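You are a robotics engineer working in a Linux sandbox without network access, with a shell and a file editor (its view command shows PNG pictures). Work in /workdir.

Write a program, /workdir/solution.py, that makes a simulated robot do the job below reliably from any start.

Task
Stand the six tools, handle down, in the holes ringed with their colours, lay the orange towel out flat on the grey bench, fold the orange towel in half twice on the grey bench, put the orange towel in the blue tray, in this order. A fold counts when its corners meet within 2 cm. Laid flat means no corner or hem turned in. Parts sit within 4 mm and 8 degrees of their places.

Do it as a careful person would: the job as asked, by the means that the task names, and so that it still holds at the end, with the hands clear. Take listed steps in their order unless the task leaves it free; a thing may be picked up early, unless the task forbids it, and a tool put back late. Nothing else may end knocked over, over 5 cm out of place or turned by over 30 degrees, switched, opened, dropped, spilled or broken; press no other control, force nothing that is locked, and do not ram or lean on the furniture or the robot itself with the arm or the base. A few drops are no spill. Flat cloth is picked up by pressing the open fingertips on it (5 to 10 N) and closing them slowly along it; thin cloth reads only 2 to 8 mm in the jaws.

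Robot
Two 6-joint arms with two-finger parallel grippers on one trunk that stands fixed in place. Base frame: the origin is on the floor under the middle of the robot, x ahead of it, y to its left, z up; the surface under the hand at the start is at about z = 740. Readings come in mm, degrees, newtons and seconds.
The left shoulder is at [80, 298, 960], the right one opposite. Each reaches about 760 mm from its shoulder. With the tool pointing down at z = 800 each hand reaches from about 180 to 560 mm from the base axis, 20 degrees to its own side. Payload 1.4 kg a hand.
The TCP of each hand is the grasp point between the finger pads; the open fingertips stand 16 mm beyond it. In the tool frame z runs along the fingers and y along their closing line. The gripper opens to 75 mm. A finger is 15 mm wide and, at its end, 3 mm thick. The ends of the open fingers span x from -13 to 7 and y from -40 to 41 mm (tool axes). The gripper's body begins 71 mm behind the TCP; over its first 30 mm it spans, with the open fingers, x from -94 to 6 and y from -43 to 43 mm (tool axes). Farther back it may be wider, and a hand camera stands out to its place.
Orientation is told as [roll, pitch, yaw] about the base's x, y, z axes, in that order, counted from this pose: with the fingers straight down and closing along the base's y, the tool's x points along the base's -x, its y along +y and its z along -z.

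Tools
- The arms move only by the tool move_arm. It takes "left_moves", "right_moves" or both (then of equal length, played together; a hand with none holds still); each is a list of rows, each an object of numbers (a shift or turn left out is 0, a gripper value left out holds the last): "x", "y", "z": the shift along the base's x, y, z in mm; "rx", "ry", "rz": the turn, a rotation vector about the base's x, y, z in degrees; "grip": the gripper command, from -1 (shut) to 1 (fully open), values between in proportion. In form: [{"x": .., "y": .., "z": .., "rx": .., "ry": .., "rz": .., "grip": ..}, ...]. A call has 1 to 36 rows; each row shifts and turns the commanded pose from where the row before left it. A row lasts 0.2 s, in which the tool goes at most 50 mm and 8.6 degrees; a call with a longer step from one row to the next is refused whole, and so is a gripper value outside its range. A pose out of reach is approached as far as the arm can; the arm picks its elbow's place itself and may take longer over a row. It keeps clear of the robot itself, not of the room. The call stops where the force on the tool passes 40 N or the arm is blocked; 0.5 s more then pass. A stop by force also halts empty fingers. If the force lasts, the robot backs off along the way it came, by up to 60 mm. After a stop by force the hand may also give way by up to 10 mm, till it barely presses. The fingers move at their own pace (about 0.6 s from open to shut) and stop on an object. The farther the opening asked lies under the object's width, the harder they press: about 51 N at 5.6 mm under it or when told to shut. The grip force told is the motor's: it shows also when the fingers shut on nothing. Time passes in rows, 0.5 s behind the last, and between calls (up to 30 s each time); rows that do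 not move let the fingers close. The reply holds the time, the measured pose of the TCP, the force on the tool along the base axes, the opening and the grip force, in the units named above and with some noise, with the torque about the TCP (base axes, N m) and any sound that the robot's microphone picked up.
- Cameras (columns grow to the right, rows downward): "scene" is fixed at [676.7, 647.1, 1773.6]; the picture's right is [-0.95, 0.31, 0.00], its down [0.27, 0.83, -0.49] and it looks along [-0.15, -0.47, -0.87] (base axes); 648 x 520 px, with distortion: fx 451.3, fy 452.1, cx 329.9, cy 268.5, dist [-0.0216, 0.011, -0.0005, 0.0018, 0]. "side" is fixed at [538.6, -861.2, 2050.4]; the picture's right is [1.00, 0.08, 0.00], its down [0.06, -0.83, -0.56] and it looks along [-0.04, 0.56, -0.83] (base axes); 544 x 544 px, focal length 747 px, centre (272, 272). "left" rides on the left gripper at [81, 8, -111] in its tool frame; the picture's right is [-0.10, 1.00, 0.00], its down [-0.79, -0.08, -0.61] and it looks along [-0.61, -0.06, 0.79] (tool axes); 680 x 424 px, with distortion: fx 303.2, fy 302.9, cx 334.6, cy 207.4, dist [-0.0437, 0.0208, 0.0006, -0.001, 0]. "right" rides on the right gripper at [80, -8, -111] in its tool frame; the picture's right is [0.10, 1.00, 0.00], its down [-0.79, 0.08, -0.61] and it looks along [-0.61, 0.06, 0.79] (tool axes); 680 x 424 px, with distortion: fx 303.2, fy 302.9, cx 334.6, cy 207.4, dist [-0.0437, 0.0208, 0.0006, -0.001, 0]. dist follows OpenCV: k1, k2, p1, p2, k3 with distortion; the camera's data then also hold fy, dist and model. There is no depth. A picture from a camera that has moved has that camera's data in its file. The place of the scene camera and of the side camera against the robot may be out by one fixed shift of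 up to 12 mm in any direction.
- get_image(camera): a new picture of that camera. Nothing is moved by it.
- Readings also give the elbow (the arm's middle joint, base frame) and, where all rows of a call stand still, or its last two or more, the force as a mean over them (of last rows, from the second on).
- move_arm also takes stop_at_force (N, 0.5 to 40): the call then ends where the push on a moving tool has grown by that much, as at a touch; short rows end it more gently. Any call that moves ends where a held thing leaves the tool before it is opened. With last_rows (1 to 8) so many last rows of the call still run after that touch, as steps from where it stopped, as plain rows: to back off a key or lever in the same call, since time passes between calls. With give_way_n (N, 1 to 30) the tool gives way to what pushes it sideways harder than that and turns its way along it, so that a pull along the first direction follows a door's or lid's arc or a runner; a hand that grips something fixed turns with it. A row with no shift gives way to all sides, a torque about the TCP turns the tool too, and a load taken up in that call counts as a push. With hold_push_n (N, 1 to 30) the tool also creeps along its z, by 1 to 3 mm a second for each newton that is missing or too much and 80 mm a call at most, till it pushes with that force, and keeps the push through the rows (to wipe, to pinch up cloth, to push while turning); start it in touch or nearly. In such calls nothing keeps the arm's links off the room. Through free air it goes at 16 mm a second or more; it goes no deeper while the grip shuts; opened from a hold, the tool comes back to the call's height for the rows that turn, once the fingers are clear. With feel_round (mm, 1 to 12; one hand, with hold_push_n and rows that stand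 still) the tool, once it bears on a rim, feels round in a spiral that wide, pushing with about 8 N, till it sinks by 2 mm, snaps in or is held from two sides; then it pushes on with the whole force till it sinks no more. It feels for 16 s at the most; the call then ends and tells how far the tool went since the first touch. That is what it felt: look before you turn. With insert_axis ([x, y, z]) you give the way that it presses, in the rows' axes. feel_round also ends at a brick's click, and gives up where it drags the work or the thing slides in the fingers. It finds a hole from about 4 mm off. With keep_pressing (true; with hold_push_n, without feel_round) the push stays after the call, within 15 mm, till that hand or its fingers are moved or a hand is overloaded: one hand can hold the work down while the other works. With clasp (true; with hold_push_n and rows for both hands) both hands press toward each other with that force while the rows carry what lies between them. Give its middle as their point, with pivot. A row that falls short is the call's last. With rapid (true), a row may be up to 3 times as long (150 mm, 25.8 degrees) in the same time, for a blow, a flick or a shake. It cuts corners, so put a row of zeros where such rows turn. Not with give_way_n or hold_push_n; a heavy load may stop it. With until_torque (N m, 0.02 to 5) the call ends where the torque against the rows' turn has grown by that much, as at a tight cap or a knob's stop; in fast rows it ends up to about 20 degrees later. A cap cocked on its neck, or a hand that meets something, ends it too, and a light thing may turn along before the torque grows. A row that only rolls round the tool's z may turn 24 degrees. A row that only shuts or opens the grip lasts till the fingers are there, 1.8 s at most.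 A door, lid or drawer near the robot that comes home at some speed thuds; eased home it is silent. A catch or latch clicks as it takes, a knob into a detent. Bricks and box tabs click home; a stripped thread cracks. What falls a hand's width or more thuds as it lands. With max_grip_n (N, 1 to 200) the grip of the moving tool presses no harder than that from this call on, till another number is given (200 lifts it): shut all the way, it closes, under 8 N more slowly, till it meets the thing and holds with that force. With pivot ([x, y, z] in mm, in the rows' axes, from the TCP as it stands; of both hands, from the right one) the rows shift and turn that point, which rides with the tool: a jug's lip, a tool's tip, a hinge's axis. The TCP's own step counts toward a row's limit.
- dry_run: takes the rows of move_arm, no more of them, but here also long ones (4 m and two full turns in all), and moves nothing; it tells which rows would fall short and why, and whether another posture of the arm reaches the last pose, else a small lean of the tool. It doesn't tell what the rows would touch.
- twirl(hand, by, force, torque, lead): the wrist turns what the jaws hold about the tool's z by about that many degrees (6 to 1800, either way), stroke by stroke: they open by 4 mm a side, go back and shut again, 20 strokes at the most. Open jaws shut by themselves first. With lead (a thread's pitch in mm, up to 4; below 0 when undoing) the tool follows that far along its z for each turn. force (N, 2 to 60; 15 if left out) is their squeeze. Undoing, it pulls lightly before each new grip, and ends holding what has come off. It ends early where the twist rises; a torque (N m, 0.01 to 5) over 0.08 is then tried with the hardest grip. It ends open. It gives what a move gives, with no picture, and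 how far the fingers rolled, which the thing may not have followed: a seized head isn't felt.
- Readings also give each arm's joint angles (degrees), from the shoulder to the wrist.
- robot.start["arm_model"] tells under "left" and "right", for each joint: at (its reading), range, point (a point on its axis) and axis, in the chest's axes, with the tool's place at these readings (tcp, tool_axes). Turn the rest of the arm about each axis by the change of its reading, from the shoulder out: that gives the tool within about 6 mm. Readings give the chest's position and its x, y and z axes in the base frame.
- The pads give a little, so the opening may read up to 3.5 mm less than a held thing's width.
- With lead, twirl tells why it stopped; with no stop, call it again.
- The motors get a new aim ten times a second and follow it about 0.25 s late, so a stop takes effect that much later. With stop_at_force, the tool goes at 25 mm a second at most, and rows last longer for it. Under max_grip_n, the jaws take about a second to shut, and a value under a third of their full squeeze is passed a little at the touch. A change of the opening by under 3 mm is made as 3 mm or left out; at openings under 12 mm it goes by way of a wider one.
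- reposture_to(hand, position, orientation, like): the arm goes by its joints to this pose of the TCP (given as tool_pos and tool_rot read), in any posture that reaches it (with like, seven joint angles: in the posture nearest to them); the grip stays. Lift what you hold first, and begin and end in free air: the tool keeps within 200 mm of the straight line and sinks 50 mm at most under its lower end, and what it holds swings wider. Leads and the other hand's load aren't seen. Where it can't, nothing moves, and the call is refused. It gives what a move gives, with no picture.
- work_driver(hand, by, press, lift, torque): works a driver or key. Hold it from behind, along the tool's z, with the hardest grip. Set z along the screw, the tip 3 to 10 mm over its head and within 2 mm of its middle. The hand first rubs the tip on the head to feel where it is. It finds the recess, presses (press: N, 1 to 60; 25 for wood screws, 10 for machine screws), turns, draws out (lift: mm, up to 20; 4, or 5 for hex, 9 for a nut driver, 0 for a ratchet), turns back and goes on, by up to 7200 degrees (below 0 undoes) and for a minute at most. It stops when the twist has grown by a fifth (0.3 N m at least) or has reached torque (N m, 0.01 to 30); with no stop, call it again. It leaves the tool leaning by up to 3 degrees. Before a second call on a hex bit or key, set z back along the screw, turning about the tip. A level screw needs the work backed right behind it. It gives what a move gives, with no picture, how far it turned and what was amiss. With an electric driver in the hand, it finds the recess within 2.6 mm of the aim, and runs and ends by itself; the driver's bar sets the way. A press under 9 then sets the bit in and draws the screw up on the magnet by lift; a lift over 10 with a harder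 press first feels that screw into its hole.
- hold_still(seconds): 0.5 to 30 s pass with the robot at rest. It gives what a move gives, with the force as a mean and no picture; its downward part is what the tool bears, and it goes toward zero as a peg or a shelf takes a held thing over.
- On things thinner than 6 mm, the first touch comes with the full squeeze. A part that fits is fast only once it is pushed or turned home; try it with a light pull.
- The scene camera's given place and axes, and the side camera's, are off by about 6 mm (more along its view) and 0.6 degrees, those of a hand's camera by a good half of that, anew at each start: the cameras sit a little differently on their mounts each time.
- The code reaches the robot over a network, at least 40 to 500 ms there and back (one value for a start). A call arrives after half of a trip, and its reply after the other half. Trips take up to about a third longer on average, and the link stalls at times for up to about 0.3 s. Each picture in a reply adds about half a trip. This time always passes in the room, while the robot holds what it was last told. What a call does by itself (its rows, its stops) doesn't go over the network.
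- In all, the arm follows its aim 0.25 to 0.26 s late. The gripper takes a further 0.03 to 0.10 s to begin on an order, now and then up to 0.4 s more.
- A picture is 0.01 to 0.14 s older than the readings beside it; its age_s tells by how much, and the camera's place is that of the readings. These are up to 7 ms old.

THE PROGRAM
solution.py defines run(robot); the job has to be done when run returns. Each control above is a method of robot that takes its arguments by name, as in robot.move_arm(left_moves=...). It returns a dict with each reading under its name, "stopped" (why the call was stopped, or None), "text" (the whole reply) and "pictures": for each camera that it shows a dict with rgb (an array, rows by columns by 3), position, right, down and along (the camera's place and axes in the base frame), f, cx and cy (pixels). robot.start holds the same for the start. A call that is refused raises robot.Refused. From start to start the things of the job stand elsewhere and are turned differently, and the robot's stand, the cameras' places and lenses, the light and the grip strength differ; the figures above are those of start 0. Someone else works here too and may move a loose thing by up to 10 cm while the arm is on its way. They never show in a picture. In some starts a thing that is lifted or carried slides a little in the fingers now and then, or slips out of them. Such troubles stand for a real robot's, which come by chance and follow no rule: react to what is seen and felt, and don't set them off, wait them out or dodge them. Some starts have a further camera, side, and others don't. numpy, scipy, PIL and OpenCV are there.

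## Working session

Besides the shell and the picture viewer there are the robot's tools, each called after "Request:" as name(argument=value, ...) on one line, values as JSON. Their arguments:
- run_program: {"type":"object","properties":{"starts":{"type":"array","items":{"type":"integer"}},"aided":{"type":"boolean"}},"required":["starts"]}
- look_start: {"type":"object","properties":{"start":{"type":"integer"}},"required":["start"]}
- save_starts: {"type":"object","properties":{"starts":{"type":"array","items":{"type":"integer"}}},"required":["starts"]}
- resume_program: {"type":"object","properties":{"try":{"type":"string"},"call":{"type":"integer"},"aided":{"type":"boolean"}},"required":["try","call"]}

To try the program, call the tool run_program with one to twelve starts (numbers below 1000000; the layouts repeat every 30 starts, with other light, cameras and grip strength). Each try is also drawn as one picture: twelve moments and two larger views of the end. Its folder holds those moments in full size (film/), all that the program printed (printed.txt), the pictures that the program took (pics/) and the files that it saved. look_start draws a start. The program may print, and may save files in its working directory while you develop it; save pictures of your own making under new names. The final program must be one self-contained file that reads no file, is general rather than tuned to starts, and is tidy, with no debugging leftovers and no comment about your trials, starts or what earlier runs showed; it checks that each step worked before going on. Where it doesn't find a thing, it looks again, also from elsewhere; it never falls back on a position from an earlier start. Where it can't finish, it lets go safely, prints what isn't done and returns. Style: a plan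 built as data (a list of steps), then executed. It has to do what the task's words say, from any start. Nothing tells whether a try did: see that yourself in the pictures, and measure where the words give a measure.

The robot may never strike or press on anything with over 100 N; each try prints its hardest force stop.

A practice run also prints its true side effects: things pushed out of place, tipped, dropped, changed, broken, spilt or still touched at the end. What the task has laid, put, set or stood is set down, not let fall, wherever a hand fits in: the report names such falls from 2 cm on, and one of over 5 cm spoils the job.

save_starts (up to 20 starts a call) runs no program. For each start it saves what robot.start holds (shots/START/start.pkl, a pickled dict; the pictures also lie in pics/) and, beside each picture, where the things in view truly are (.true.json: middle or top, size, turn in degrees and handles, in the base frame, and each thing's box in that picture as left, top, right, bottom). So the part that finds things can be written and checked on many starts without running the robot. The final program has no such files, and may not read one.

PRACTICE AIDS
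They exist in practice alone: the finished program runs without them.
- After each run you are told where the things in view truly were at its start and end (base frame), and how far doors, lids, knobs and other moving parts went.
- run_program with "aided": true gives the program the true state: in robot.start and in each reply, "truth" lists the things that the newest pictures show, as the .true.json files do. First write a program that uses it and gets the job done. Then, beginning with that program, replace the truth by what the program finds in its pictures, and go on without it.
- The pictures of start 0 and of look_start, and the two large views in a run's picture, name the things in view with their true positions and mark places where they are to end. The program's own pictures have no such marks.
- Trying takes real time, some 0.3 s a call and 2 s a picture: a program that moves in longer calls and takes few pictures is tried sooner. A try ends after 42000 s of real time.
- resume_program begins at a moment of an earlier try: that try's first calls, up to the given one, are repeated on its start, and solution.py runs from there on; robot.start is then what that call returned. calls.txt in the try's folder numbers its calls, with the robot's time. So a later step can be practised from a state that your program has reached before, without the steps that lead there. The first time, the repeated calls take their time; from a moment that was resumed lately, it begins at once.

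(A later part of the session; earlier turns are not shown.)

```bash
cd /workdir/dev; wc -l src/*; cat build.sh; cat full.py; cat src/10_geometry.py src/20_views.py
```

```text
   157 src/10_geometry.py
   120 src/20_views.py
   206 src/30_board.py
   264 src/40_arms.py
   302 src/50_survey.py
   379 src/60_tools.py
   125 src/65_reach.py
   257 src/68_finding.py
   179 src/70_cloth.py
   104 src/72_tray.py
   218 src/74_flatten.py
   277 src/76_fold.py
    87 src/90_plan.py
  2675 total
#!/bin/bash
# usage: build.sh main.py
cd /workdir; cat dev/src/[0-9]*.py dev/devlib.py "$1" > solution.py && python3 -c "
import ast;ast.parse(open('/workdir/solution.py').read())" && date
MAIN_VAR = dict(until=1000)
import re
from collections import namedtuple
from functools import lru_cache, partial

import cv2
import numpy as np
from scipy.ndimage import gaussian_filter1d
from scipy.optimize import least_squares, linear_sum_assignment
from scipy.spatial.distance import cdist
from scipy.spatial.transform import Rotation

# Lengths are in mm and angles in degrees.

BENCH = 740.0
UP = np.array([0.0, 0.0, 1.0])


class Failure(Exception):
    """A step could not be done."""


TROUBLES = Failure, ValueError  # the fits raise the second where pictures give them too little to go on


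# ---------------------------------------------------------------- geometry

def unit(v):
    v = np.asarray(v, float)
    return v / (np.linalg.norm(v, axis=-1, keepdims=True) + 1e-12)


def length(v):
    return np.linalg.norm(v, axis=-1)


def turn(vector):
    return cv2.Rodrigues(np.radians(np.asarray(vector, float)))[0]


def turn_of(R):
    return Rotation.from_matrix(R).as_rotvec(degrees=True)


def rx(a):
    return turn([a, 0, 0])


def ry(a):
    return turn([0, a, 0])


def rz(a):
    return turn([0, 0, a])


def heading(v):
    return np.degrees(np.arctan2(v[1], v[0]))


def along(a):
    return np.array([np.cos(np.radians(a)), np.sin(np.radians(a)), 0.0])


def wrap(a, period=360.0):
    return (a + period / 2) % period - period / 2


def at_height(p, z):
    return np.array([p[0], p[1], z], float)


def hand_axes(yaw, lean=0.0, roll=0.0):
    """Tool axes with the fingers down, leaning toward the heading yaw and rolled to its left."""
    return rz(yaw) @ rx(roll) @ ry(180 - lean)


def nudged(pose, x):
    """A pose shifted by x[:3] and turned about its own origin by x[3:6]."""
    return pose[0] + x[:3], turn(x[3:6]) @ pose[1]


def chain(a, b):
    """The pose b, given in the frame a, as seen from outside that frame."""
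    return a[0] + a[1] @ b[0], a[1] @ b[1]


def undo(pose):
    return -pose[1].T @ pose[0], pose[1].T


def shifted(pose, shift):
    return pose[0] + shift, pose[1]


def raised(pose, height):
    return shifted(pose, height * UP)


def swing_onto(a, b):
    """The least turn that takes the direction a to b."""
    return turn(unit(np.cross(a, b)) * np.degrees(np.arctan2(length(np.cross(a, b)), np.dot(a, b))))


# ---------------------------------------------------------------- arm kinematics
# Joints, counted alike on both sides: swing, shoulder, elbow, wrist pitch, wrist yaw, wrist roll.

SIDES = {'left': 1, 'right': -1}
UPPER_ARM, FOREARM, WRIST_LINK, SHOULDER_OUT, ELBOW_BEND = 264.0, 252.2, 74.0, 20.0, 13.76
WRIST_TO_TCP = np.array([43.97, 0.0, 166.3])


def arm_base(side):
    return np.array([60.0, 300.0 * side, 960.0])


def arm_chain(side, q):
    """Shoulder, elbow, wrist pitch joint, wrist centre, and the tool's axes."""
    pitch = q[1] + q[2] + q[3]
    a = np.radians([90, q[1], q[1] + q[2] - ELBOW_BEND, pitch])
    links = np.array([SHOULDER_OUT, UPPER_ARM, FOREARM, WRIST_LINK])
    points = arm_base(side) + np.outer(np.cumsum(links * np.sin(a)), along(q[0])) + np.outer(np.cumsum(links * np.cos(a)), UP)
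    return points, rz(q[0]) @ ry(pitch) @ rx(q[4]) @ rz(q[5])


def forward(side, q):
    points, R = arm_chain(side, q)
    return points[3] + R @ WRIST_TO_TCP, R


def inverse(side, p, R):
    w = p - R @ WRIST_TO_TCP - arm_base(side)
    swing = heading(w)
    M = rz(-swing) @ R
    pitch = np.degrees(np.arctan2(M[0, 2], M[2, 2])) % 360
    yaw = np.degrees(np.arcsin(np.clip(-M[1, 2], -1, 1)))
    roll = np.degrees(np.arctan2(M[1, 0], M[1, 1]))
    out = np.hypot(w[0], w[1]) - SHOULDER_OUT - WRIST_LINK * np.sin(np.radians(pitch))
    up = w[2] - WRIST_LINK * np.cos(np.radians(pitch))
    bend = np.arccos(np.clip((out ** 2 + up ** 2 - UPPER_ARM ** 2 - FOREARM ** 2) / (2 * UPPER_ARM * FOREARM), -1, 1))
    shoulder = np.degrees(np.arctan2(out, up) - np.arctan2(FOREARM * np.sin(bend), UPPER_ARM + FOREARM * np.cos(bend)))
    elbow = np.degrees(bend) + ELBOW_BEND
    return np.array([swing, shoulder, elbow, pitch - shoulder - elbow, yaw, roll])


def slack(q):
    """Degrees left to the nearest joint limit, or to a nearly stretched elbow."""
    return min(q[1] + 60, 112 - q[1], q[2] - 24, 170 - q[2], 88 - abs(q[3]), 88 - abs(q[4]), 118 - abs(q[5]))


def jacobian(side, q):
    """Shift (mm) and turn (degrees) of the tool for one degree at each joint."""
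    points, R = arm_chain(side, q)
    tcp = points[3] + R @ WRIST_TO_TCP
    across = along(q[0] + 90)
    axes = np.array([UP, across, across, across, R @ rz(-q[5])[:, 0], R[:, 2]])
    pivots = np.array([arm_base(side), *points, points[3]])
    return np.vstack([np.radians(np.cross(axes, tcp - pivots)).T, axes.T])


# ---------------------------------------------------------------- pictures

def camera_pose(picture):
    u, _, v = np.linalg.svd(np.column_stack([picture['right'], picture['down'], picture['along']]))
    return np.array(picture['position'], float), u @ v


def sample(image, uv):
    """Image values at pixel places; whole numbers are the pixels' corners."""
    uv = np.clip(uv, -1e4, 1e4).astype(np.float32) - 0.5
    return cv2.remap(image, uv[..., 0], uv[..., 1], cv2.INTER_LINEAR)


class View:
    """A picture, with the best known pose of its camera."""

    def __init__(self, name, picture, pose):
        self.name, self.rgb, self.pose = name, picture['rgb'], pose
        self.focal = np.array([picture['f'], picture.get('fy', picture['f'])])
        self.centre = np.array([picture['cx'], picture['cy']])
        self.dist = np.array(picture.get('dist', np.zeros(5)), float)
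        self.lab = cv2.cvtColor(self.rgb.astype(np.float32) / 255, cv2.COLOR_RGB2Lab)
        self.free = np.ones(self.rgb.shape[:2], np.float32)

    def project(self, points, pose=None):
        C, R = pose or self.pose
        local = (np.asarray(points, float) - C) @ R
        depth = np.maximum(local[..., 2], 1e-3)
        x, y = local[..., 0] / depth, local[..., 1] / depth
        k1, k2, p1, p2, k3 = self.dist
        r2 = np.minimum(x * x + y * y, 4)
        s = 1 + r2 * (k1 + r2 * (k2 + r2 * k3))
        bent = np.stack([x * s + 2 * p1 * x * y + p2 * (r2 + 2 * x * x), y * s + p1 * (r2 + 2 * y * y) + 2 * p2 * x * y], -1)
        return bent * self.focal + self.centre

    def rays(self, uv):
        uv = np.asarray(uv, float)
        xy = cv2.undistortPoints(((uv - self.centre) / self.focal).reshape(-1, 1, 2), np.eye(3), self.dist).reshape(uv.shape)
        return unit(np.concatenate([xy, np.ones_like(xy[..., :1])], -1)) @ self.pose[1].T

    def on_level(self, uv, z):
        d = self.rays(uv)
        return self.pose[0] + d * (z - self.pose[0][2]) / np.minimum(d[..., 2:], -1e-3)

    def covered_by(self, parts):
        """The pixels in which these convex parts show."""
        mask = np.zeros(self.free.shape, np.uint8)
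        for part in parts:
            if ((part - self.pose[0]) @ self.pose[1][:, 2]).min() > 5:
                cv2.fillConvexPoly(mask, cv2.convexHull(np.round(np.clip(self.project(part), -4000, 4000)).astype(np.int32)), 1)
        return mask > 0

    def hide(self, parts):
        """Marks what lies behind these convex parts as not to be read."""
        self.free[self.covered_by(parts)] = 0

    def sees(self, points, pose=None):
        return sample(self.free, self.project(points, pose)[None])[0] > 0.99

    def edges(self, points, tangents, reach, pose=None, signs=None):
        """Seeks the picture's edge across each model edge; signs give the expected Lab step along the normal."""
        uv = self.project(points, pose)
        tangent = unit(self.project(points + 0.5 * tangents, pose) - uv)
        normal = tangent[:, ::-1] * [1, -1]
        s = np.arange(-reach - 2, reach + 2.01, 0.5)
        lines = uv[:, None] + s[:, None] * normal[:, None]
        profile = sum(sample(self.lab, lines + k * tangent[:, None]) for k in (-1, 0, 1)) / 3
        slope = 2 * gaussian_filter1d(profile, 1.4, axis=1, order=1)
        strength = length(slope * [0.6, 1, 1]) if signs is None else np.einsum('nsc,nc->ns', slope, signs)
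        usable = sample(self.free, lines) > 0.99
        usable[:, 3:-3] &= usable[:, :-6] & usable[:, 6:]
        peaks = (strength[:, 1:-1] >= strength[:, :-2]) & (strength[:, 1:-1] >= strength[:, 2:]) & usable[:, 1:-1]
        merit = np.where(peaks, strength[:, 1:-1] * np.exp(-0.5 * (s[1:-1] / reach) ** 2), 0)[:, 3:-3]
        i, k = np.arange(len(uv)), merit.argmax(1) + 4
        a, b, c = strength[i, k - 1], strength[i, k], strength[i, k + 1]
        shift = s[k] + 0.25 * (a - c) / np.minimum(a - 2 * b + c, -1e-6)
        found = (merit.max(1) > 0) & (b > 1.5) & usable[:, len(s) // 2]
        return uv + shift[:, None] * normal, normal, found


class Plan:
    """A level grid of square cells on which pictures are laid out as seen from above."""

    def __init__(self, low, high, cell):
        self.low, self.cell = np.array(low[:2], float), cell
        self.shape = tuple(np.ceil((np.array(high[:2]) - self.low) / cell).astype(int) + 1)
        self.xy = self.low + cell * np.stack(np.indices(self.shape), -1)

    def lay(self, view, image, z):
        return sample(image, view.project(np.dstack([self.xy, np.full(self.shape, z)])))

    def index(self, points):
        return (np.asarray(points, float)[..., :2] - self.low) / self.cell

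    def read(self, grid, points):
        ij = self.index(points)
        return sample(grid.astype(np.float32), ij[..., ::-1].reshape(-1, ij.shape[-2] if ij.ndim > 1 else 1, 2) + 0.5).reshape(ij.shape[:-1])

    def fill(self, polygon):
        grid = np.zeros(self.shape, np.uint8)
        cv2.fillPoly(grid, [np.round(self.index(polygon)[:, ::-1] * 16).astype(np.int32)], 1, shift=4)
        return grid > 0


# Hue, its tolerance, and the least saturation of each colour.
HUES = {'red': (2, 10, 0.45), 'yellow': (47, 8, 0.62), 'green': (135, 40, 0.3), 'blue': (212, 22, 0.35),
        'purple': (275, 32, 0.28), 'orange': (20, 11, 0.5)}


def colour_mask(view, colour):
    hsv = cv2.cvtColor(cv2.GaussianBlur(view.rgb, (0, 0), 0.7).astype(np.float32) / 255, cv2.COLOR_RGB2HSV)
    if colour == 'black':
        dark = (hsv[..., 2] < 0.42 * np.percentile(hsv[..., 2], 70)) & (hsv[..., 1] * hsv[..., 2] < 0.09)
        blackness = cv2.GaussianBlur(view.lab @ np.float32(CONTRAST['black']), (0, 0), 0.7)
        sheen = (cv2.morphologyEx(blackness, cv2.MORPH_TOPHAT, np.ones((31, 31))) > 9) & (hsv[..., 1] < 0.33)
        return (dark | sheen) * view.free
    hue, tolerance, saturation = HUES[colour]
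    return ((abs(wrap(hsv[..., 0] - hue)) < tolerance) & (hsv[..., 1] > saturation) & (hsv[..., 2] > 0.1)) * view.free
```

```bash
cd /workdir/dev; cat src/40_arms.py src/50_survey.py
```

```text
# ---------------------------------------------------------------- arms

FULL_OPENING = 75.0
FINGERTIPS = np.array([[5.8, -39.0, 13.5], [5.8, 39.0, 13.5]])
# How far the command must lead each joint before it moves, upward and downward in angle.
FRICTION = np.array([[0.3, 1.5, 0.85, 1.3, 1.1, 0.85], [-0.3, -1.45, -1.35, -1.3, -1.1, -0.85]])
GEAR_PLAY = np.array([0.25, 0.0, 0.0, 0.0, 0.1, 0.1])
STIFFNESS = np.array([80.0, 80.0, 80.0, 10.0, 10.0, 10.0])  # N m for one radian
WRIST_LEAD = np.array([0.0, 0.0, 0.0, 0.6, 0.6, 0.6])  # rows by which the slow wrist is led
# Spread of an arm's errors: six joint offsets, the camera's shift and turn, the wrist's sag.
ARM_ERROR_SPREAD = np.array([1.0, 1.0, 1.2, 2.0, 2.0, 2.0, 3.5, 3.5, 3.5, 0.35, 0.35, 0.35, 0.4])

# Cuts through a finger: tool z, the x of its slanting edge, its thickness.
FINGER_CUTS = ((16, -7, 3), (-10, -29, 9), (-32, -49, 15), (-42, -65, 19), (-55, -95, 24), (-70, -97, 27))


def box_corners(low, high):
    return np.array([[x, y, z] for x in (low[0], high[0]) for y in (low[1], high[1]) for z in (low[2], high[2])], float)


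def gripper_parts(opening):
    """Convex parts of the hand, each by its corners in the tool's frame."""
    parts = [box_corners((-94, -43, -101), (6, 43, -71)), box_corners((-80, -35, -200), (-8, 35, -101)), box_corners((72, -20, -134), (96, 20, -109))]
    for side in (-1, 1):
        cuts = [[(x, side * (opening / 2 + y), z) for x in (7, edge) for y in (0, thickness)] for z, edge, thickness in FINGER_CUTS]
        parts += [np.array(a + b, float) for a, b in zip(cuts, cuts[1:])]
    return parts


@lru_cache(maxsize=None)
def gripper_points(opening, count=5):
    """Points all over the hand, in the tool's frame."""
    pairs = [(a, b) for part in gripper_parts(opening) for k, a in enumerate(part) for b in part[k + 1:]]
    return np.unique(np.round([a + s * (b - a) for a, b in pairs for s in np.linspace(0, 1, count)]), axis=0)


def body_of(side, pose, opening):
    """Centres and radii of balls that cover the hand and its arm."""
    q = inverse(side, *pose)
    (shoulder, elbow, pitch, wrist), _ = arm_chain(side, q)
    crook = elbow + rz(q[0]) @ ry(q[1] + q[2]) @ [-60, 0, 0]
    motor = wrist + rz(q[0]) @ ry(q[1:4].sum()) @ [-66, 0, 0]
    links = [(shoulder + elbow) / 2, elbow, *np.linspace(crook, pitch, 5), wrist, motor]
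    hand = pose[0] + gripper_points(5 * round(opening / 5), 3) @ pose[1].T
    return np.vstack([links, hand]), np.append([35, 45, 40, 36, 36, 38, 50, 42, 46], np.zeros(len(hand)))


class Arm:
    """One arm: what it reads, what it was told, and its calibration."""

    def __init__(self, name, start):
        self.name, self.side = name, SIDES[name]
        self.errors = np.zeros(len(ARM_ERROR_SPREAD))
        self.q, self.way = None, np.zeros(6)
        self.read(start)
        self.aim = self.q.copy()
        p, R = forward(self.side, self.q)
        C, axes = camera_pose(start['pictures'][name])
        self.given_mount = R.T @ (C - p), R.T @ axes

    def read(self, reply):
        R = Rotation.from_euler('xyz', reply[self.name + '_tool_rot'], degrees=True).as_matrix() @ hand_axes(0)
        self.note(inverse(self.side, np.array(reply[self.name + '_tool_pos']), R))
        self.width, self.posture = reply[self.name + '_gripper_width'], list(reply[self.name + '_joint angles'])
        self.force = np.array(reply.get(self.name + '_mean force', reply[self.name + '_ft_force']))

    def read_picture(self, picture):
        C, axes = camera_pose(picture)
        R = axes @ self.given_mount[1].T
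        self.note(inverse(self.side, C - R @ self.given_mount[0], R))

    def note(self, q):
        if self.q is not None:
            self.way = np.clip(self.way + (q - self.q) / np.maximum(GEAR_PLAY, 0.2), -1, 1)
        self.q = q

    def true_joints(self, q, way=0.0, errors=None):
        errors = self.errors if errors is None else errors
        reach = UPPER_ARM * np.sin(np.radians(q[1])) + FOREARM * np.sin(np.radians(q[1] + q[2] - ELBOW_BEND))
        sag = np.array([0, 0.0013 * (reach - 300), 0, (0.9 + errors[12]) * np.sin(np.radians(q[1:4].sum())), 0, 0])
        return q + errors[:6] + sag - GEAR_PLAY * way

    def joints_for(self, pose):
        q = inverse(self.side, *pose)
        return 2 * q - self.true_joints(q)

    def slack(self, pose):
        q = self.joints_for(pose)
        return slack(q) if q[2] > ELBOW_BEND + 3 else q[2] - 24 - length(forward(self.side, self.true_joints(q))[0] - pose[0]) / 3

    @property
    def pose(self):
        return forward(self.side, self.true_joints(self.q, self.way))

    def mount(self, errors=None):
        return nudged(self.given_mount, (self.errors if errors is None else errors)[6:12])

    def camera(self, pose=None, errors=None):
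        (p, R), (C, axes) = pose or self.pose, self.mount(errors)
        return p + R @ C, R @ axes

    def tool_for(self, camera):
        C, axes = self.mount()
        R = camera[1] @ axes.T
        return camera[0] - R @ C, R

    def hide_gripper(self, view):
        """Marks the fingers and the gripper's body as not to be read in this hand's picture."""
        half = self.width / 2
        parts = [[(x, y, z) for x, z in ((9, -69), (-90, -69), (9, -90)) for y in (-60, 60)]]
        for s in (-1, 1):
            parts.append([(x, s * (half + y), z) for x, z, thick in ((8, 17, 4), (-5, 17, 4), (8, -8, 7), (-22, -8, 7)) for y in (-0.5, thick)])
            parts.append([(x, s * (half + y), z) for x, z, thick in ((8, -8, 7), (-22, -8, 7), (9, -50, 19), (9, -70, 21), (-72, -70, 21))
                          for y in (-0.5, thick)])
        for part in parts:
            hull = cv2.convexHull(np.round(view.project(part, self.mount())).astype(np.int32))
            cv2.fillConvexPoly(view.free, hull, 0)
        view.free = cv2.erode(view.free, np.ones((3, 3)))

    def lean_for(self, q, force):
        """How far the command must lie beyond the joints for the tool to push with this force."""
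        return np.degrees(np.degrees(jacobian(self.side, q)[:3].T @ force / 1000) / STIFFNESS)

    def aims(self, track):
        """Commands, one for each row, that take the joints along a track in spite of their friction."""
        where, lead, out = self.q.copy(), np.clip(self.aim - self.q, FRICTION[1], FRICTION[0]), []
        for k, q in enumerate(track):
            step = q - where
            moves = abs(step) > 0.12
            lead = np.where(moves, np.where(step > 0, FRICTION[0], FRICTION[1]), lead)
            where = np.where(moves, q, where)
            out.append(where + lead + WRIST_LEAD * (track[min(k + 1, len(track) - 1)] - q))
        return out


def pose_between(a, b, share):
    return a[0] + share * (b[0] - a[0]), turn(share * turn_of(b[1] @ a[1].T)) @ a[1]


class Rig:
    """Both arms and all cameras."""

    def __init__(self, robot):
        self.robot = robot
        self.arms = {name: Arm(name, robot.start) for name in SIDES}
        self.left, self.right = self.arms['left'], self.arms['right']
        self.fixed = {name: camera_pose(p) for name, p in robot.start['pictures'].items() if name not in SIDES}
        self.stopped = None

    def other(self, arm):
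        return self.right if arm is self.left else self.left

    def look(self, name):
        picture = self.robot.get_image(camera=name)['pictures'][name]
        if name in self.fixed:
            return View(name, picture, self.fixed[name])
        arm = self.arms[name]
        arm.read_picture(picture)
        view = View(name, picture, arm.camera())
        view.joints = arm.q, arm.way
        arm.hide_gripper(view)
        return view

    def play(self, aims, grips=None, rest=0, **options):
        """Sends joint commands, a list for each arm, as rows; grips lists an opening (mm) or None for each of them.

        Commands that the robot finds out of reach are left out."""
        grips, count = grips or {}, len(next(iter(aims.values())))
        rows, owners = {arm: [] for arm in aims}, []
        last = {arm: forward(arm.side, arm.aim) for arm in aims}
        for k in range(count):
            poses = {arm: forward(arm.side, aims[arm][k]) for arm in aims}
            steps = {arm: np.append(poses[arm][0] - last[arm][0], turn_of(poses[arm][1] @ last[arm][1].T)) for arm in aims}
            parts = 1 + int(max(max(length(s[:3]) / 49, length(s[3:]) / 8.5) for s in steps.values()) / (3 if options.get('rapid') else 1))
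            for arm in aims:
                row = dict(zip(('x', 'y', 'z', 'rx', 'ry', 'rz'), (steps[arm] / parts).tolist()))
                if arm in grips and grips[arm][k] is not None:
                    row['grip'] = float(np.clip(2 * grips[arm][k] / FULL_OPENING - 1, -1, 1))
                rows[arm] += [row] * parts
            last, owners = poses, owners + [k] * parts
        for first in range(0, len(owners) + rest, 36):
            try:
                reply = self.robot.move_arm(**{arm.name + '_moves': (rows[arm] + [{}] * rest)[first:first + 36] for arm in aims}, **options)
            except self.robot.Refused as refusal:
                raise Failure('a move was refused: %s' % refusal)
            self.take(reply)
            short = [int(number) for key in reply if 'out of reach' in key for number in re.findall(r'\d+', str(reply[key]))[:1]]
            if self.stopped or short:
                break
        for arm in aims:
            arm.aim = arm.q.copy() if self.stopped or short else aims[arm][-1]
        if short and not self.stopped:
            for arm in aims:
                self.restate(arm)
            k = owners[min(first + min(short), len(owners)) - 1] + 2
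            if k < count:
                return self.play({arm: aims[arm][k:] for arm in aims}, {arm: grips[arm][k:] for arm in grips}, rest, **options)
        return not self.stopped

    def take(self, reply):
        self.stopped = reply['stopped']
        for arm in self.arms.values():
            arm.read(reply)

    def restate(self, arm):
        """Rows only tell changes; this gives an arm's command anew as a whole."""
        p, R = forward(arm.side, arm.aim)
        angles = Rotation.from_matrix(R @ hand_axes(0).T).as_euler('xyz', degrees=True)
        try:
            self.take(self.robot.reposture_to(hand=arm.name, position=p.tolist(), orientation=angles.tolist(), like=arm.posture))
        except self.robot.Refused as refusal:
            print('The %s arm keeps its command: %s' % (arm.name, refusal))
            LOG('TROUBLE refused', refusal)

    def tracks(self, paths, speed, straight=True):
        """Joint tracks, row by row, through the waypoints of each arm; all arms pass their waypoints together, with no speed given one in each row."""
        poses = {arm: [arm.pose, *path] for arm, path in paths.items()}
        joints = {arm: np.array([arm.joints_for(pose) for pose in poses[arm]]) for arm in paths}
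        rows = np.max([[1 + int(max(length(b[0] - a[0]) / (0.2 * speed), length(turn_of(b[1] @ a[1].T)) / 6.5, abs(step).max() / 7)) if speed else 1
                        for a, b, step in zip(poses[arm], poses[arm][1:], np.diff(joints[arm], axis=0))] for arm in paths], axis=0)
        legs = [(k, (row + 1) / count) for k, count in enumerate(rows) for row in range(count)]
        return {arm: [arm.joints_for(pose_between(poses[arm][k], poses[arm][k + 1], s)) if straight else q[k] + s * (q[k + 1] - q[k]) for k, s in legs]
                for arm, q in joints.items()}

    def move(self, paths, speed=160.0, straight=True, openings=None, rest=1, push=None):
        """Moves the arms through their waypoints, setting the openings at the outset and pushing as told all along."""
        aims, options = {}, {} if speed else {'rapid': True}
        for arm, track in self.tracks(paths, speed, straight).items():
            track = [np.clip(q, [-170, -80, 20, -86, -86, -116], [170, 115, 172, 86, 86, 116]) for q in track]
            aims[arm] = [a + (0 if push is None else arm.lean_for(q, push)) for a, q in zip(arm.aims(track), track)]
        grips = {arm: [opening] * len(aims[arm]) for arm, opening in (openings or {}).items()}
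        return self.play(aims, grips, rest, **options)

    def grip(self, arms, openings, rest=0, **options):
        """Takes the fingers through a list of openings, one for each row, with the arms at rest."""
        return self.play({arm: [arm.aim] * len(openings) for arm in arms}, {arm: openings for arm in arms}, rest, **options)

    def settle(self, goals, tolerance=1.5, point=np.zeros(3), weights=(1, 1, 1), tries=5, swing=True):
        """Works the joints free of their friction until a point of each tool is at its goal; tells the largest miss."""
        for attempt in range(tries + 1):
            aims, worst = {}, 0.0
            for arm, goal in goals.items():
                p, R = arm.pose
                miss = np.append((goal[0] + goal[1] @ point - p - R @ point) * weights, turn_of(goal[1] @ R.T))
                worst = max(worst, length(miss[:3]))
                if length(miss[:3]) < tolerance and length(miss[3:]) < 1.5 + tolerance / 2:
                    continue
                J = jacobian(arm.side, arm.q)
                J[:3] = (J[:3] + np.radians(np.cross(J[3:].T, R @ point)).T) * np.array(weights)[:, None]
                free, scale = np.array([swing] + [True] * 5), np.array([1, 1, 1, 0.6, 0.6, 0.6])
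                for _ in range(2):
                    A = J * scale[:, None] * free
                    step = np.linalg.solve(A.T @ A + np.diag([0.6, 0.6, 0.6, 0.05, 0.05, 0.02]), A.T @ (miss * scale))
                    free = abs(step) > [0.12, 0.15, 0.15, 0.05, 0.05, 0.3]
                lead = arm.aim - arm.q
                needed = np.where(step > 0, FRICTION[0], FRICTION[1]) * 0.9
                needed = np.where(lead / needed > 0.75, lead, needed)
                aims[arm] = [arm.q + np.where(free, step + needed, 0.6 * lead)]
            if not aims or attempt == tries:
                break
            self.play(aims, rest=2)
        return worst


# ---------------------------------------------------------------- what stands on the bench

PLATFORM = (0, 0, 828), (168, 435, 35)  # middle and half size of the slab that the arms stand on
TRAY_HALF, TRAY_WALL, TRAY_TOP, TRAY_FLOOR = np.array([150.0, 120.0]), 6.0, 30.0, 4.0


def box_gap(points, centre, half):
    outside = abs(points - centre) - half
    return length(np.maximum(outside, 0)) + np.minimum(outside.max(-1), 0)


def tool_gap(points, handle):
    end, axis = handle
    s = np.clip((points - end) @ axis, 0, TOOL_LENGTH)
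    return length(points - end - np.outer(s, axis)) - np.where(s > HANDLE_LENGTH + 15, HEAD_RADIUS, HANDLE_RADIUS)


def level_pose(xy, yaw):
    return at_height(xy, BENCH), rz(yaw)


class Fixture:
    """A rigid thing with a frame of its own, which pictures of its edges keep up to date."""
    middle = np.zeros(3)

    def __init__(self, pose):
        self.pose = pose

    @property
    def yaw(self):
        return heading(self.pose[1][:, 0])

    def to_base(self, points):
        return self.pose[0] + np.asarray(points, float) @ self.pose[1].T

    def to_local(self, points):
        return (np.asarray(points, float) - self.pose[0]) @ self.pose[1]

    def placed(self, pose):
        return chain(self.pose, pose)

    def anchor(self, view, guesses=()):
        """The thing's frame as the view shows it, or None; it is sought where it was and at the guessed frames."""
        trials = [(self.pose, 3.0, 0.5, (6, 4, 3, 2)), (self.pose, 4.0, 0.5, (16, 10, 6, 4, 3, 2))]
        trials += [(guess, 12.0, 1.5, (12, 8, 5, 3, 2)) for guess in guesses]
        best = (None, None, 0, 0.0)
        for frame, shift, twist, reaches in trials:
            fit = fit_camera(view, chain(undo(frame), view.pose), np.repeat([shift, twist], 3), self.edges, reaches)
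            best = max(best, fit, key=lambda f: f[2])
            if best[3] > 0.85:
                break
        pose, _, agree, share = best
        frame = chain(view.pose, undo(pose)) if agree >= 22 and share > 0.5 else None
        LOG('   anchor', type(self).__name__, view.name, agree, share, frame and frame[0] + frame[1] @ self.middle - self.to_base(self.middle))
        if frame and agree >= 50:
            R = rz(heading(frame[1][:, 0]))
            self.pose = frame[0] + (frame[1] - R) @ self.middle, R
        return frame


class Board(Fixture):
    """The board: which tool belongs in which notch, and where the tools lie that do not stand yet."""

    def __init__(self, pose, notches):
        super().__init__(pose)
        self.notches = notches
        self.lying = {colour: self.in_notch(colour) for colour in COLOURS}

    def in_notch(self, colour):
        return np.array([NOTCH_X[self.notches[colour]], HANDLE_END_Y, NOTCH_Z]), np.array([0.0, -1.0, 0.0])

    def edges(self, eye):
        return board_edges(eye, self.lying)

    def gap(self, points, but=None):
        points = self.to_local(points)
        return np.min([box_gap(points, (0, 0, 0), (*BOARD_HALF, BOARD_TOP))] + [box_gap(points, (-40, y, 0), (130, 4, RAIL_TOP)) for y in RAIL_Y]
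                      + [tool_gap(points, handle) for colour, handle in self.lying.items() if colour != but], axis=0)


class Stand(Fixture):
    """The stand, in the frame that the board has while the stand is at its place on it."""
    middle = np.array([STAND_X, 0.0, STAND_TOP])

    def __init__(self, pose, rings):
        super().__init__(pose)
        self.rings, self.filled = rings, set()

    def hole(self, colour):
        return hole_place(self.rings[colour])

    def in_hole(self, colour):
        return self.hole(colour) - HOLE_DEPTH * UP, UP

    def edges(self, eye):
        return stand_edges(eye, self.rings)

    def gap(self, points):
        points = self.to_local(points)
        return np.min([box_gap(points, (STAND_X, 0, 0), (*STAND_HALF, STAND_TOP))] + [tool_gap(points, self.in_hole(c)) for c in self.filled], axis=0)


class Tray(Fixture):
    """The tray, in a frame on the bench under its middle, x along its length."""

    @property
    def corners(self):
        return rectangle(self.pose[0], self.yaw, TRAY_HALF)

    def is_near(self, other, distance, angle):
        return length(self.pose[0] - other.pose[0]) < distance and abs(wrap(self.yaw - other.yaw, 180)) < angle

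    def gap(self, points):
        points = self.to_local(points)
        wall = abs(box_gap(points[:, :2], 0, TRAY_HALF - TRAY_WALL / 2)) - TRAY_WALL / 2
        return np.maximum(wall, points[:, 2] - TRAY_TOP)


class Scene:
    """The robot and all that is known about the bench."""

    def __init__(self, robot):
        self.rig = Rig(robot)
        self.board = self.stand = self.tray = None
        self.workplace = np.array([260.0, 0.0])  # the middle of the flat towel's near hem
        self.tray_moved = np.zeros(3)  # the shift and turn that the robot has given the tray
        self.tray_touched = False  # whether it may have given it more since the tray was last seen
        self.towel = None  # its corners, while it lies flat or folded
        self.pickups = 0  # how often it was taken up as a heap
        self.holds = {}  # for each hand with cloth, its axes while the cloth runs from it along the base's x

    def note_tray(self, xy, yaw):
        if self.tray_touched:
            self.tray_moved += np.append(xy[:2] - self.tray.pose[0][:2], wrap(yaw - self.tray.yaw, 180))
        self.tray, self.tray_touched = Tray(level_pose(xy, yaw)), False

    @property
    def tray_home(self):
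        """The tray as it would stand without the robot's doing."""
        return Tray(level_pose(self.tray.pose[0][:2] - self.tray_moved[:2], self.tray.yaw - self.tray_moved[2]))

    def gap(self, points, but=None):
        """How far each point is from the rigid things on the bench."""
        return np.min([self.board.gap(points, but)] + [thing.gap(points) for thing in (self.stand, self.tray) if thing and thing is not but], axis=0)

    def clearance(self, points, but=None):
        """The least distance of these points from the bench and the rigid things on it."""
        return min(points[:, 2].min() - BENCH, self.gap(points, but).min())

    def room(self, arm, pose, opening, other=None, but=None):
        """The least distance of an arm from the things, the robot and the other arm; the fingertips may touch the bench."""
        centres, radii = body_of(arm.side, pose, opening)
        gaps = np.minimum(self.gap(centres, but), box_gap(centres, *PLATFORM))
        behind_tips = (centres - pose[0]) @ pose[1][:, 2] < -20
        room = min((gaps - radii).min(), centres[behind_tips, 2].min() - BENCH)
        if other is not None:
            others, sizes = body_of(-arm.side, other, 45)
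            apart = cdist(centres, others) - radii[:, None] - sizes
            room = min(room, apart.min() - 6, apart[1:4].min() - 20, apart[:, 1:4].min() - 20)
        return room


# ---------------------------------------------------------------- finding the board and calibrating on it

def viewing_pose(arm, target, distance, yaw, roll=0.0):
    """A hand pose that shows the target in the free upper half of the picture, as nearly from above as the arm allows."""
    for lean in range(0, 70, 4):
        R = hand_axes(yaw, lean, roll)
        pose = target - distance * R @ unit([-0.43, 0, 0.9]) - R @ arm.mount()[0], R
        if arm.slack(pose) > 6 and pose[0][0] > 200 and pose[0][2] > BENCH + 120:
            return pose
    return None


def sight_board(view, board, stand):
    """The camera's pose against the untouched board from this picture alone, with its information matrix, or None."""
    marks = {c: np.array([end + s * axis for s in np.linspace(8, HANDLE_LENGTH - 8, 8)] + [stand.hole(c) + 10 * along(a) for a in range(0, 360, 60)])
             for c, (end, axis) in board.lying.items() if c != 'black'}
    pose = align_colours(view, chain(undo(board.pose), view.pose), marks)
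    for spread, reaches in (((10.0, 1.5), (8, 5, 3) if view.name in SIDES else (4, 3)), ((30.0, 4.0), (3, 2))):
        pose, information, agree, share = fit_camera(view, pose, np.repeat(spread, 3), lambda eye: np.hstack([board.edges(eye), stand.edges(eye)]), reaches)
    LOG('  sight', view.name, agree, share)
    return (pose, information) if agree > 70 and share > 0.7 else None


def calibrate(rig, place, sightings, fingertips):
    """Fits the board's place, the arms' errors and the fixed cameras to all sightings of the board at once."""
    names = list(rig.arms) + list(rig.fixed)
    spreads = [ARM_ERROR_SPREAD if name in rig.arms else np.repeat([6.0, 0.5], 3) for name in names]
    cuts = np.cumsum([3] + [len(s) for s in spreads])[:-1]
    floor = np.diag(np.repeat([0.7, 0.15], 3) ** 2)
    weights = [np.linalg.cholesky(np.linalg.inv(3 * np.linalg.inv(information) + floor)).T for _, _, information in sightings]

    def misfit(x):
        place, *errors = np.split(x, cuts)
        errors, trial = dict(zip(names, errors)), undo(level_pose(place, place[2]))
        out = [x[3:] / np.concatenate(spreads)]
        for (view, seen, _), weight in zip(sightings, weights):
            e = errors[view.name]
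            if view.name in rig.arms:
                arm = rig.arms[view.name]
                pose = chain(trial, arm.camera(forward(arm.side, arm.true_joints(*view.joints, e)), e))
            else:
                pose = chain(trial, nudged(view.pose, e))
            out.append(weight @ np.append(pose[0] - seen[0], turn_of(pose[1] @ seen[1].T)))
        for view, tips in fingertips:
            out.append((view.project(FINGERTIPS, rig.arms[view.name].mount(errors[view.name])) - tips).ravel() / 0.8)
        return np.concatenate(out)

    solved = least_squares(misfit, np.append(place, np.zeros(sum(map(len, spreads)))), loss='soft_l1', f_scale=2.0, max_nfev=25)
    misses = length(solved.fun[len(solved.x) - 3:][:6 * len(sightings)].reshape(-1, 6))
    if misses.max() > 8 and len(sightings) > 6:
        return calibrate(rig, place, [s for s, miss in zip(sightings, misses) if miss < misses.max()], fingertips)
    place, *errors = np.split(solved.x, cuts)
    return level_pose(place, place[2]), dict(zip(names, errors)), solved.fun


def rest_pose(arm):
    """Raised at its own side, out of the cameras' and the other arm's way."""
    return np.array([260.0, 400.0 * arm.side, 1020.0]), hand_axes(25 * arm.side, 20)


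def look_at(rig, arm, target, distance, swerve=0.0):
    """A picture of the target from above by this hand, or None if it is out of the arm's range."""
    poses = (viewing_pose(arm, target, distance, heading(target - arm_base(arm.side)) + swerve - more * arm.side) for more in (0, 45, 90))
    pose = next((pose for pose in poses if pose), None)
    if pose is None:
        return None
    rig.move({arm: [raised(arm.pose, max(pose[0][2] - arm.pose[0][2], 0)), (at_height(pose[0], max(pose[0][2], BENCH + 215)), pose[1])]}, straight=False, rest=4)
    return rig.look(arm.name)


def withdraw(rig):
    """Raises both hands and takes them to their rest."""
    rig.move({arm: [raised(arm.pose, max(BENCH + 215 - arm.pose[0][2], 0))] for arm in rig.arms.values()}, rest=0)
    rig.move({arm: [rest_pose(arm)] for arm in rig.arms.values()}, straight=False, rest=3)


# Looks at the board by each hand: the place along it, the distance, the hand's heading and its roll.
SURVEY_SHOTS = {'left': ((-20, 330, 0, 0), (20, 260, -45, 10), (60, 250, 30, -12), (-60, 260, 85, 0), (10, 250, 70, -25), (0, 280, 110, 15)),
                'right': ((-20, 430, 55, 0), (30, 380, 25, 20), (0, 380, 95, -10), (-30, 420, 75, 15), (0, 400, 45, -15), (20, 330, 65, 5))}


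def locate_board(rig):
    """The rough frame of the board, from the fixed cameras and, if need be, from several places of the left hand."""
    views = [rig.look(name) for name in list(rig.fixed) + ['left']]
    for xy in ((430, 280), (430, 80), (560, 400), None):
        place, yaw, score = max((search_board(view) for view in views), key=lambda found: found[2])
        if score > 0.45 or xy is None and score > 0.3:
            return level_pose(place, yaw), views
        views += [view for view in [xy and look_at(rig, rig.left, at_height(xy, BENCH), 400)] if view]
    raise Failure('the tool board is not in view')


def survey(scene):
    """Finds the board, reads its colours, looks at it from several sides with each hand, and calibrates."""
    rig = scene.rig
    rig.move({arm: [rest_pose(arm)] for arm in rig.arms.values()}, straight=False, openings=dict.fromkeys(rig.arms.values(), FULL_OPENING), rest=3)
    for attempt in range(3):
        frame, views = locate_board(rig)
        for arm in (rig.right, rig.left):
            for x, distance, yaw, roll in SURVEY_SHOTS[arm.name]:
                pose = viewing_pose(arm, frame[0] + frame[1] @ [x, 0, NOTCH_Z], distance - 25 * attempt, yaw + 7 * attempt, roll)
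                if pose is not None:
                    rig.move({arm: [pose]}, straight=False, rest=4)
                    views.append(rig.look(arm.name))
            if arm is rig.right:
                rig.move({arm: [rest_pose(arm)]}, straight=False)
        if learn_from(scene, views) or attempt == 2 and scene.board:
            return
        withdraw(rig)
    raise Failure('the tool board cannot be made out')


def learn_from(scene, views):
    """Reads the colours' order and calibrates; tells whether each hand saw the board often enough."""
    rig = scene.rig
    found = [(view, *search_board(view)) for view in views if view.name == 'left']
    place = np.median([(*xy, yaw) for _, xy, yaw, _ in found], axis=0)
    amounts = sum(score * (length(xy - place[:2]) < 25) * read_colours(view, xy, yaw) for view, xy, yaw, score in found)
    board, stand = Board(level_pose(place, place[2]), assign_colours(amounts[:, :6])), Stand(None, assign_colours(amounts[:, 6:]))
    sightings = [(view, *seen) for view in views for seen in [sight_board(view, board, stand)] if seen]
    counts = [sum(view.name == name for view, _, _ in sightings) for name in SIDES]
    if counts[0] < 2:
        return False
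    fingertips = []
    for arm in rig.arms.values():
        own = [view for view in views if view.name == arm.name]
        tips = find_fingertips(own) if len(own) > 3 else None
        if tips is not None and length(tips - own[0].project(FINGERTIPS, arm.given_mount)).max() < 30:
            fingertips.append((own[0], tips))
    board.pose, errors, fun = calibrate(rig, place, sightings, fingertips)
    stand.pose, scene.board, scene.stand = board.pose, board, stand
    for name, error in errors.items():
        if name in rig.arms:
            rig.arms[name].errors = error
        else:
            rig.fixed[name] = nudged(rig.fixed[name], error)
    LOG('survey', len(views), ''.join(v.name[0] for v, _, _ in sightings), len(fingertips), board.pose[0], board.yaw, 'cost', (fun ** 2).sum(), len(fun), errors)
    return min(counts) >= 3
```

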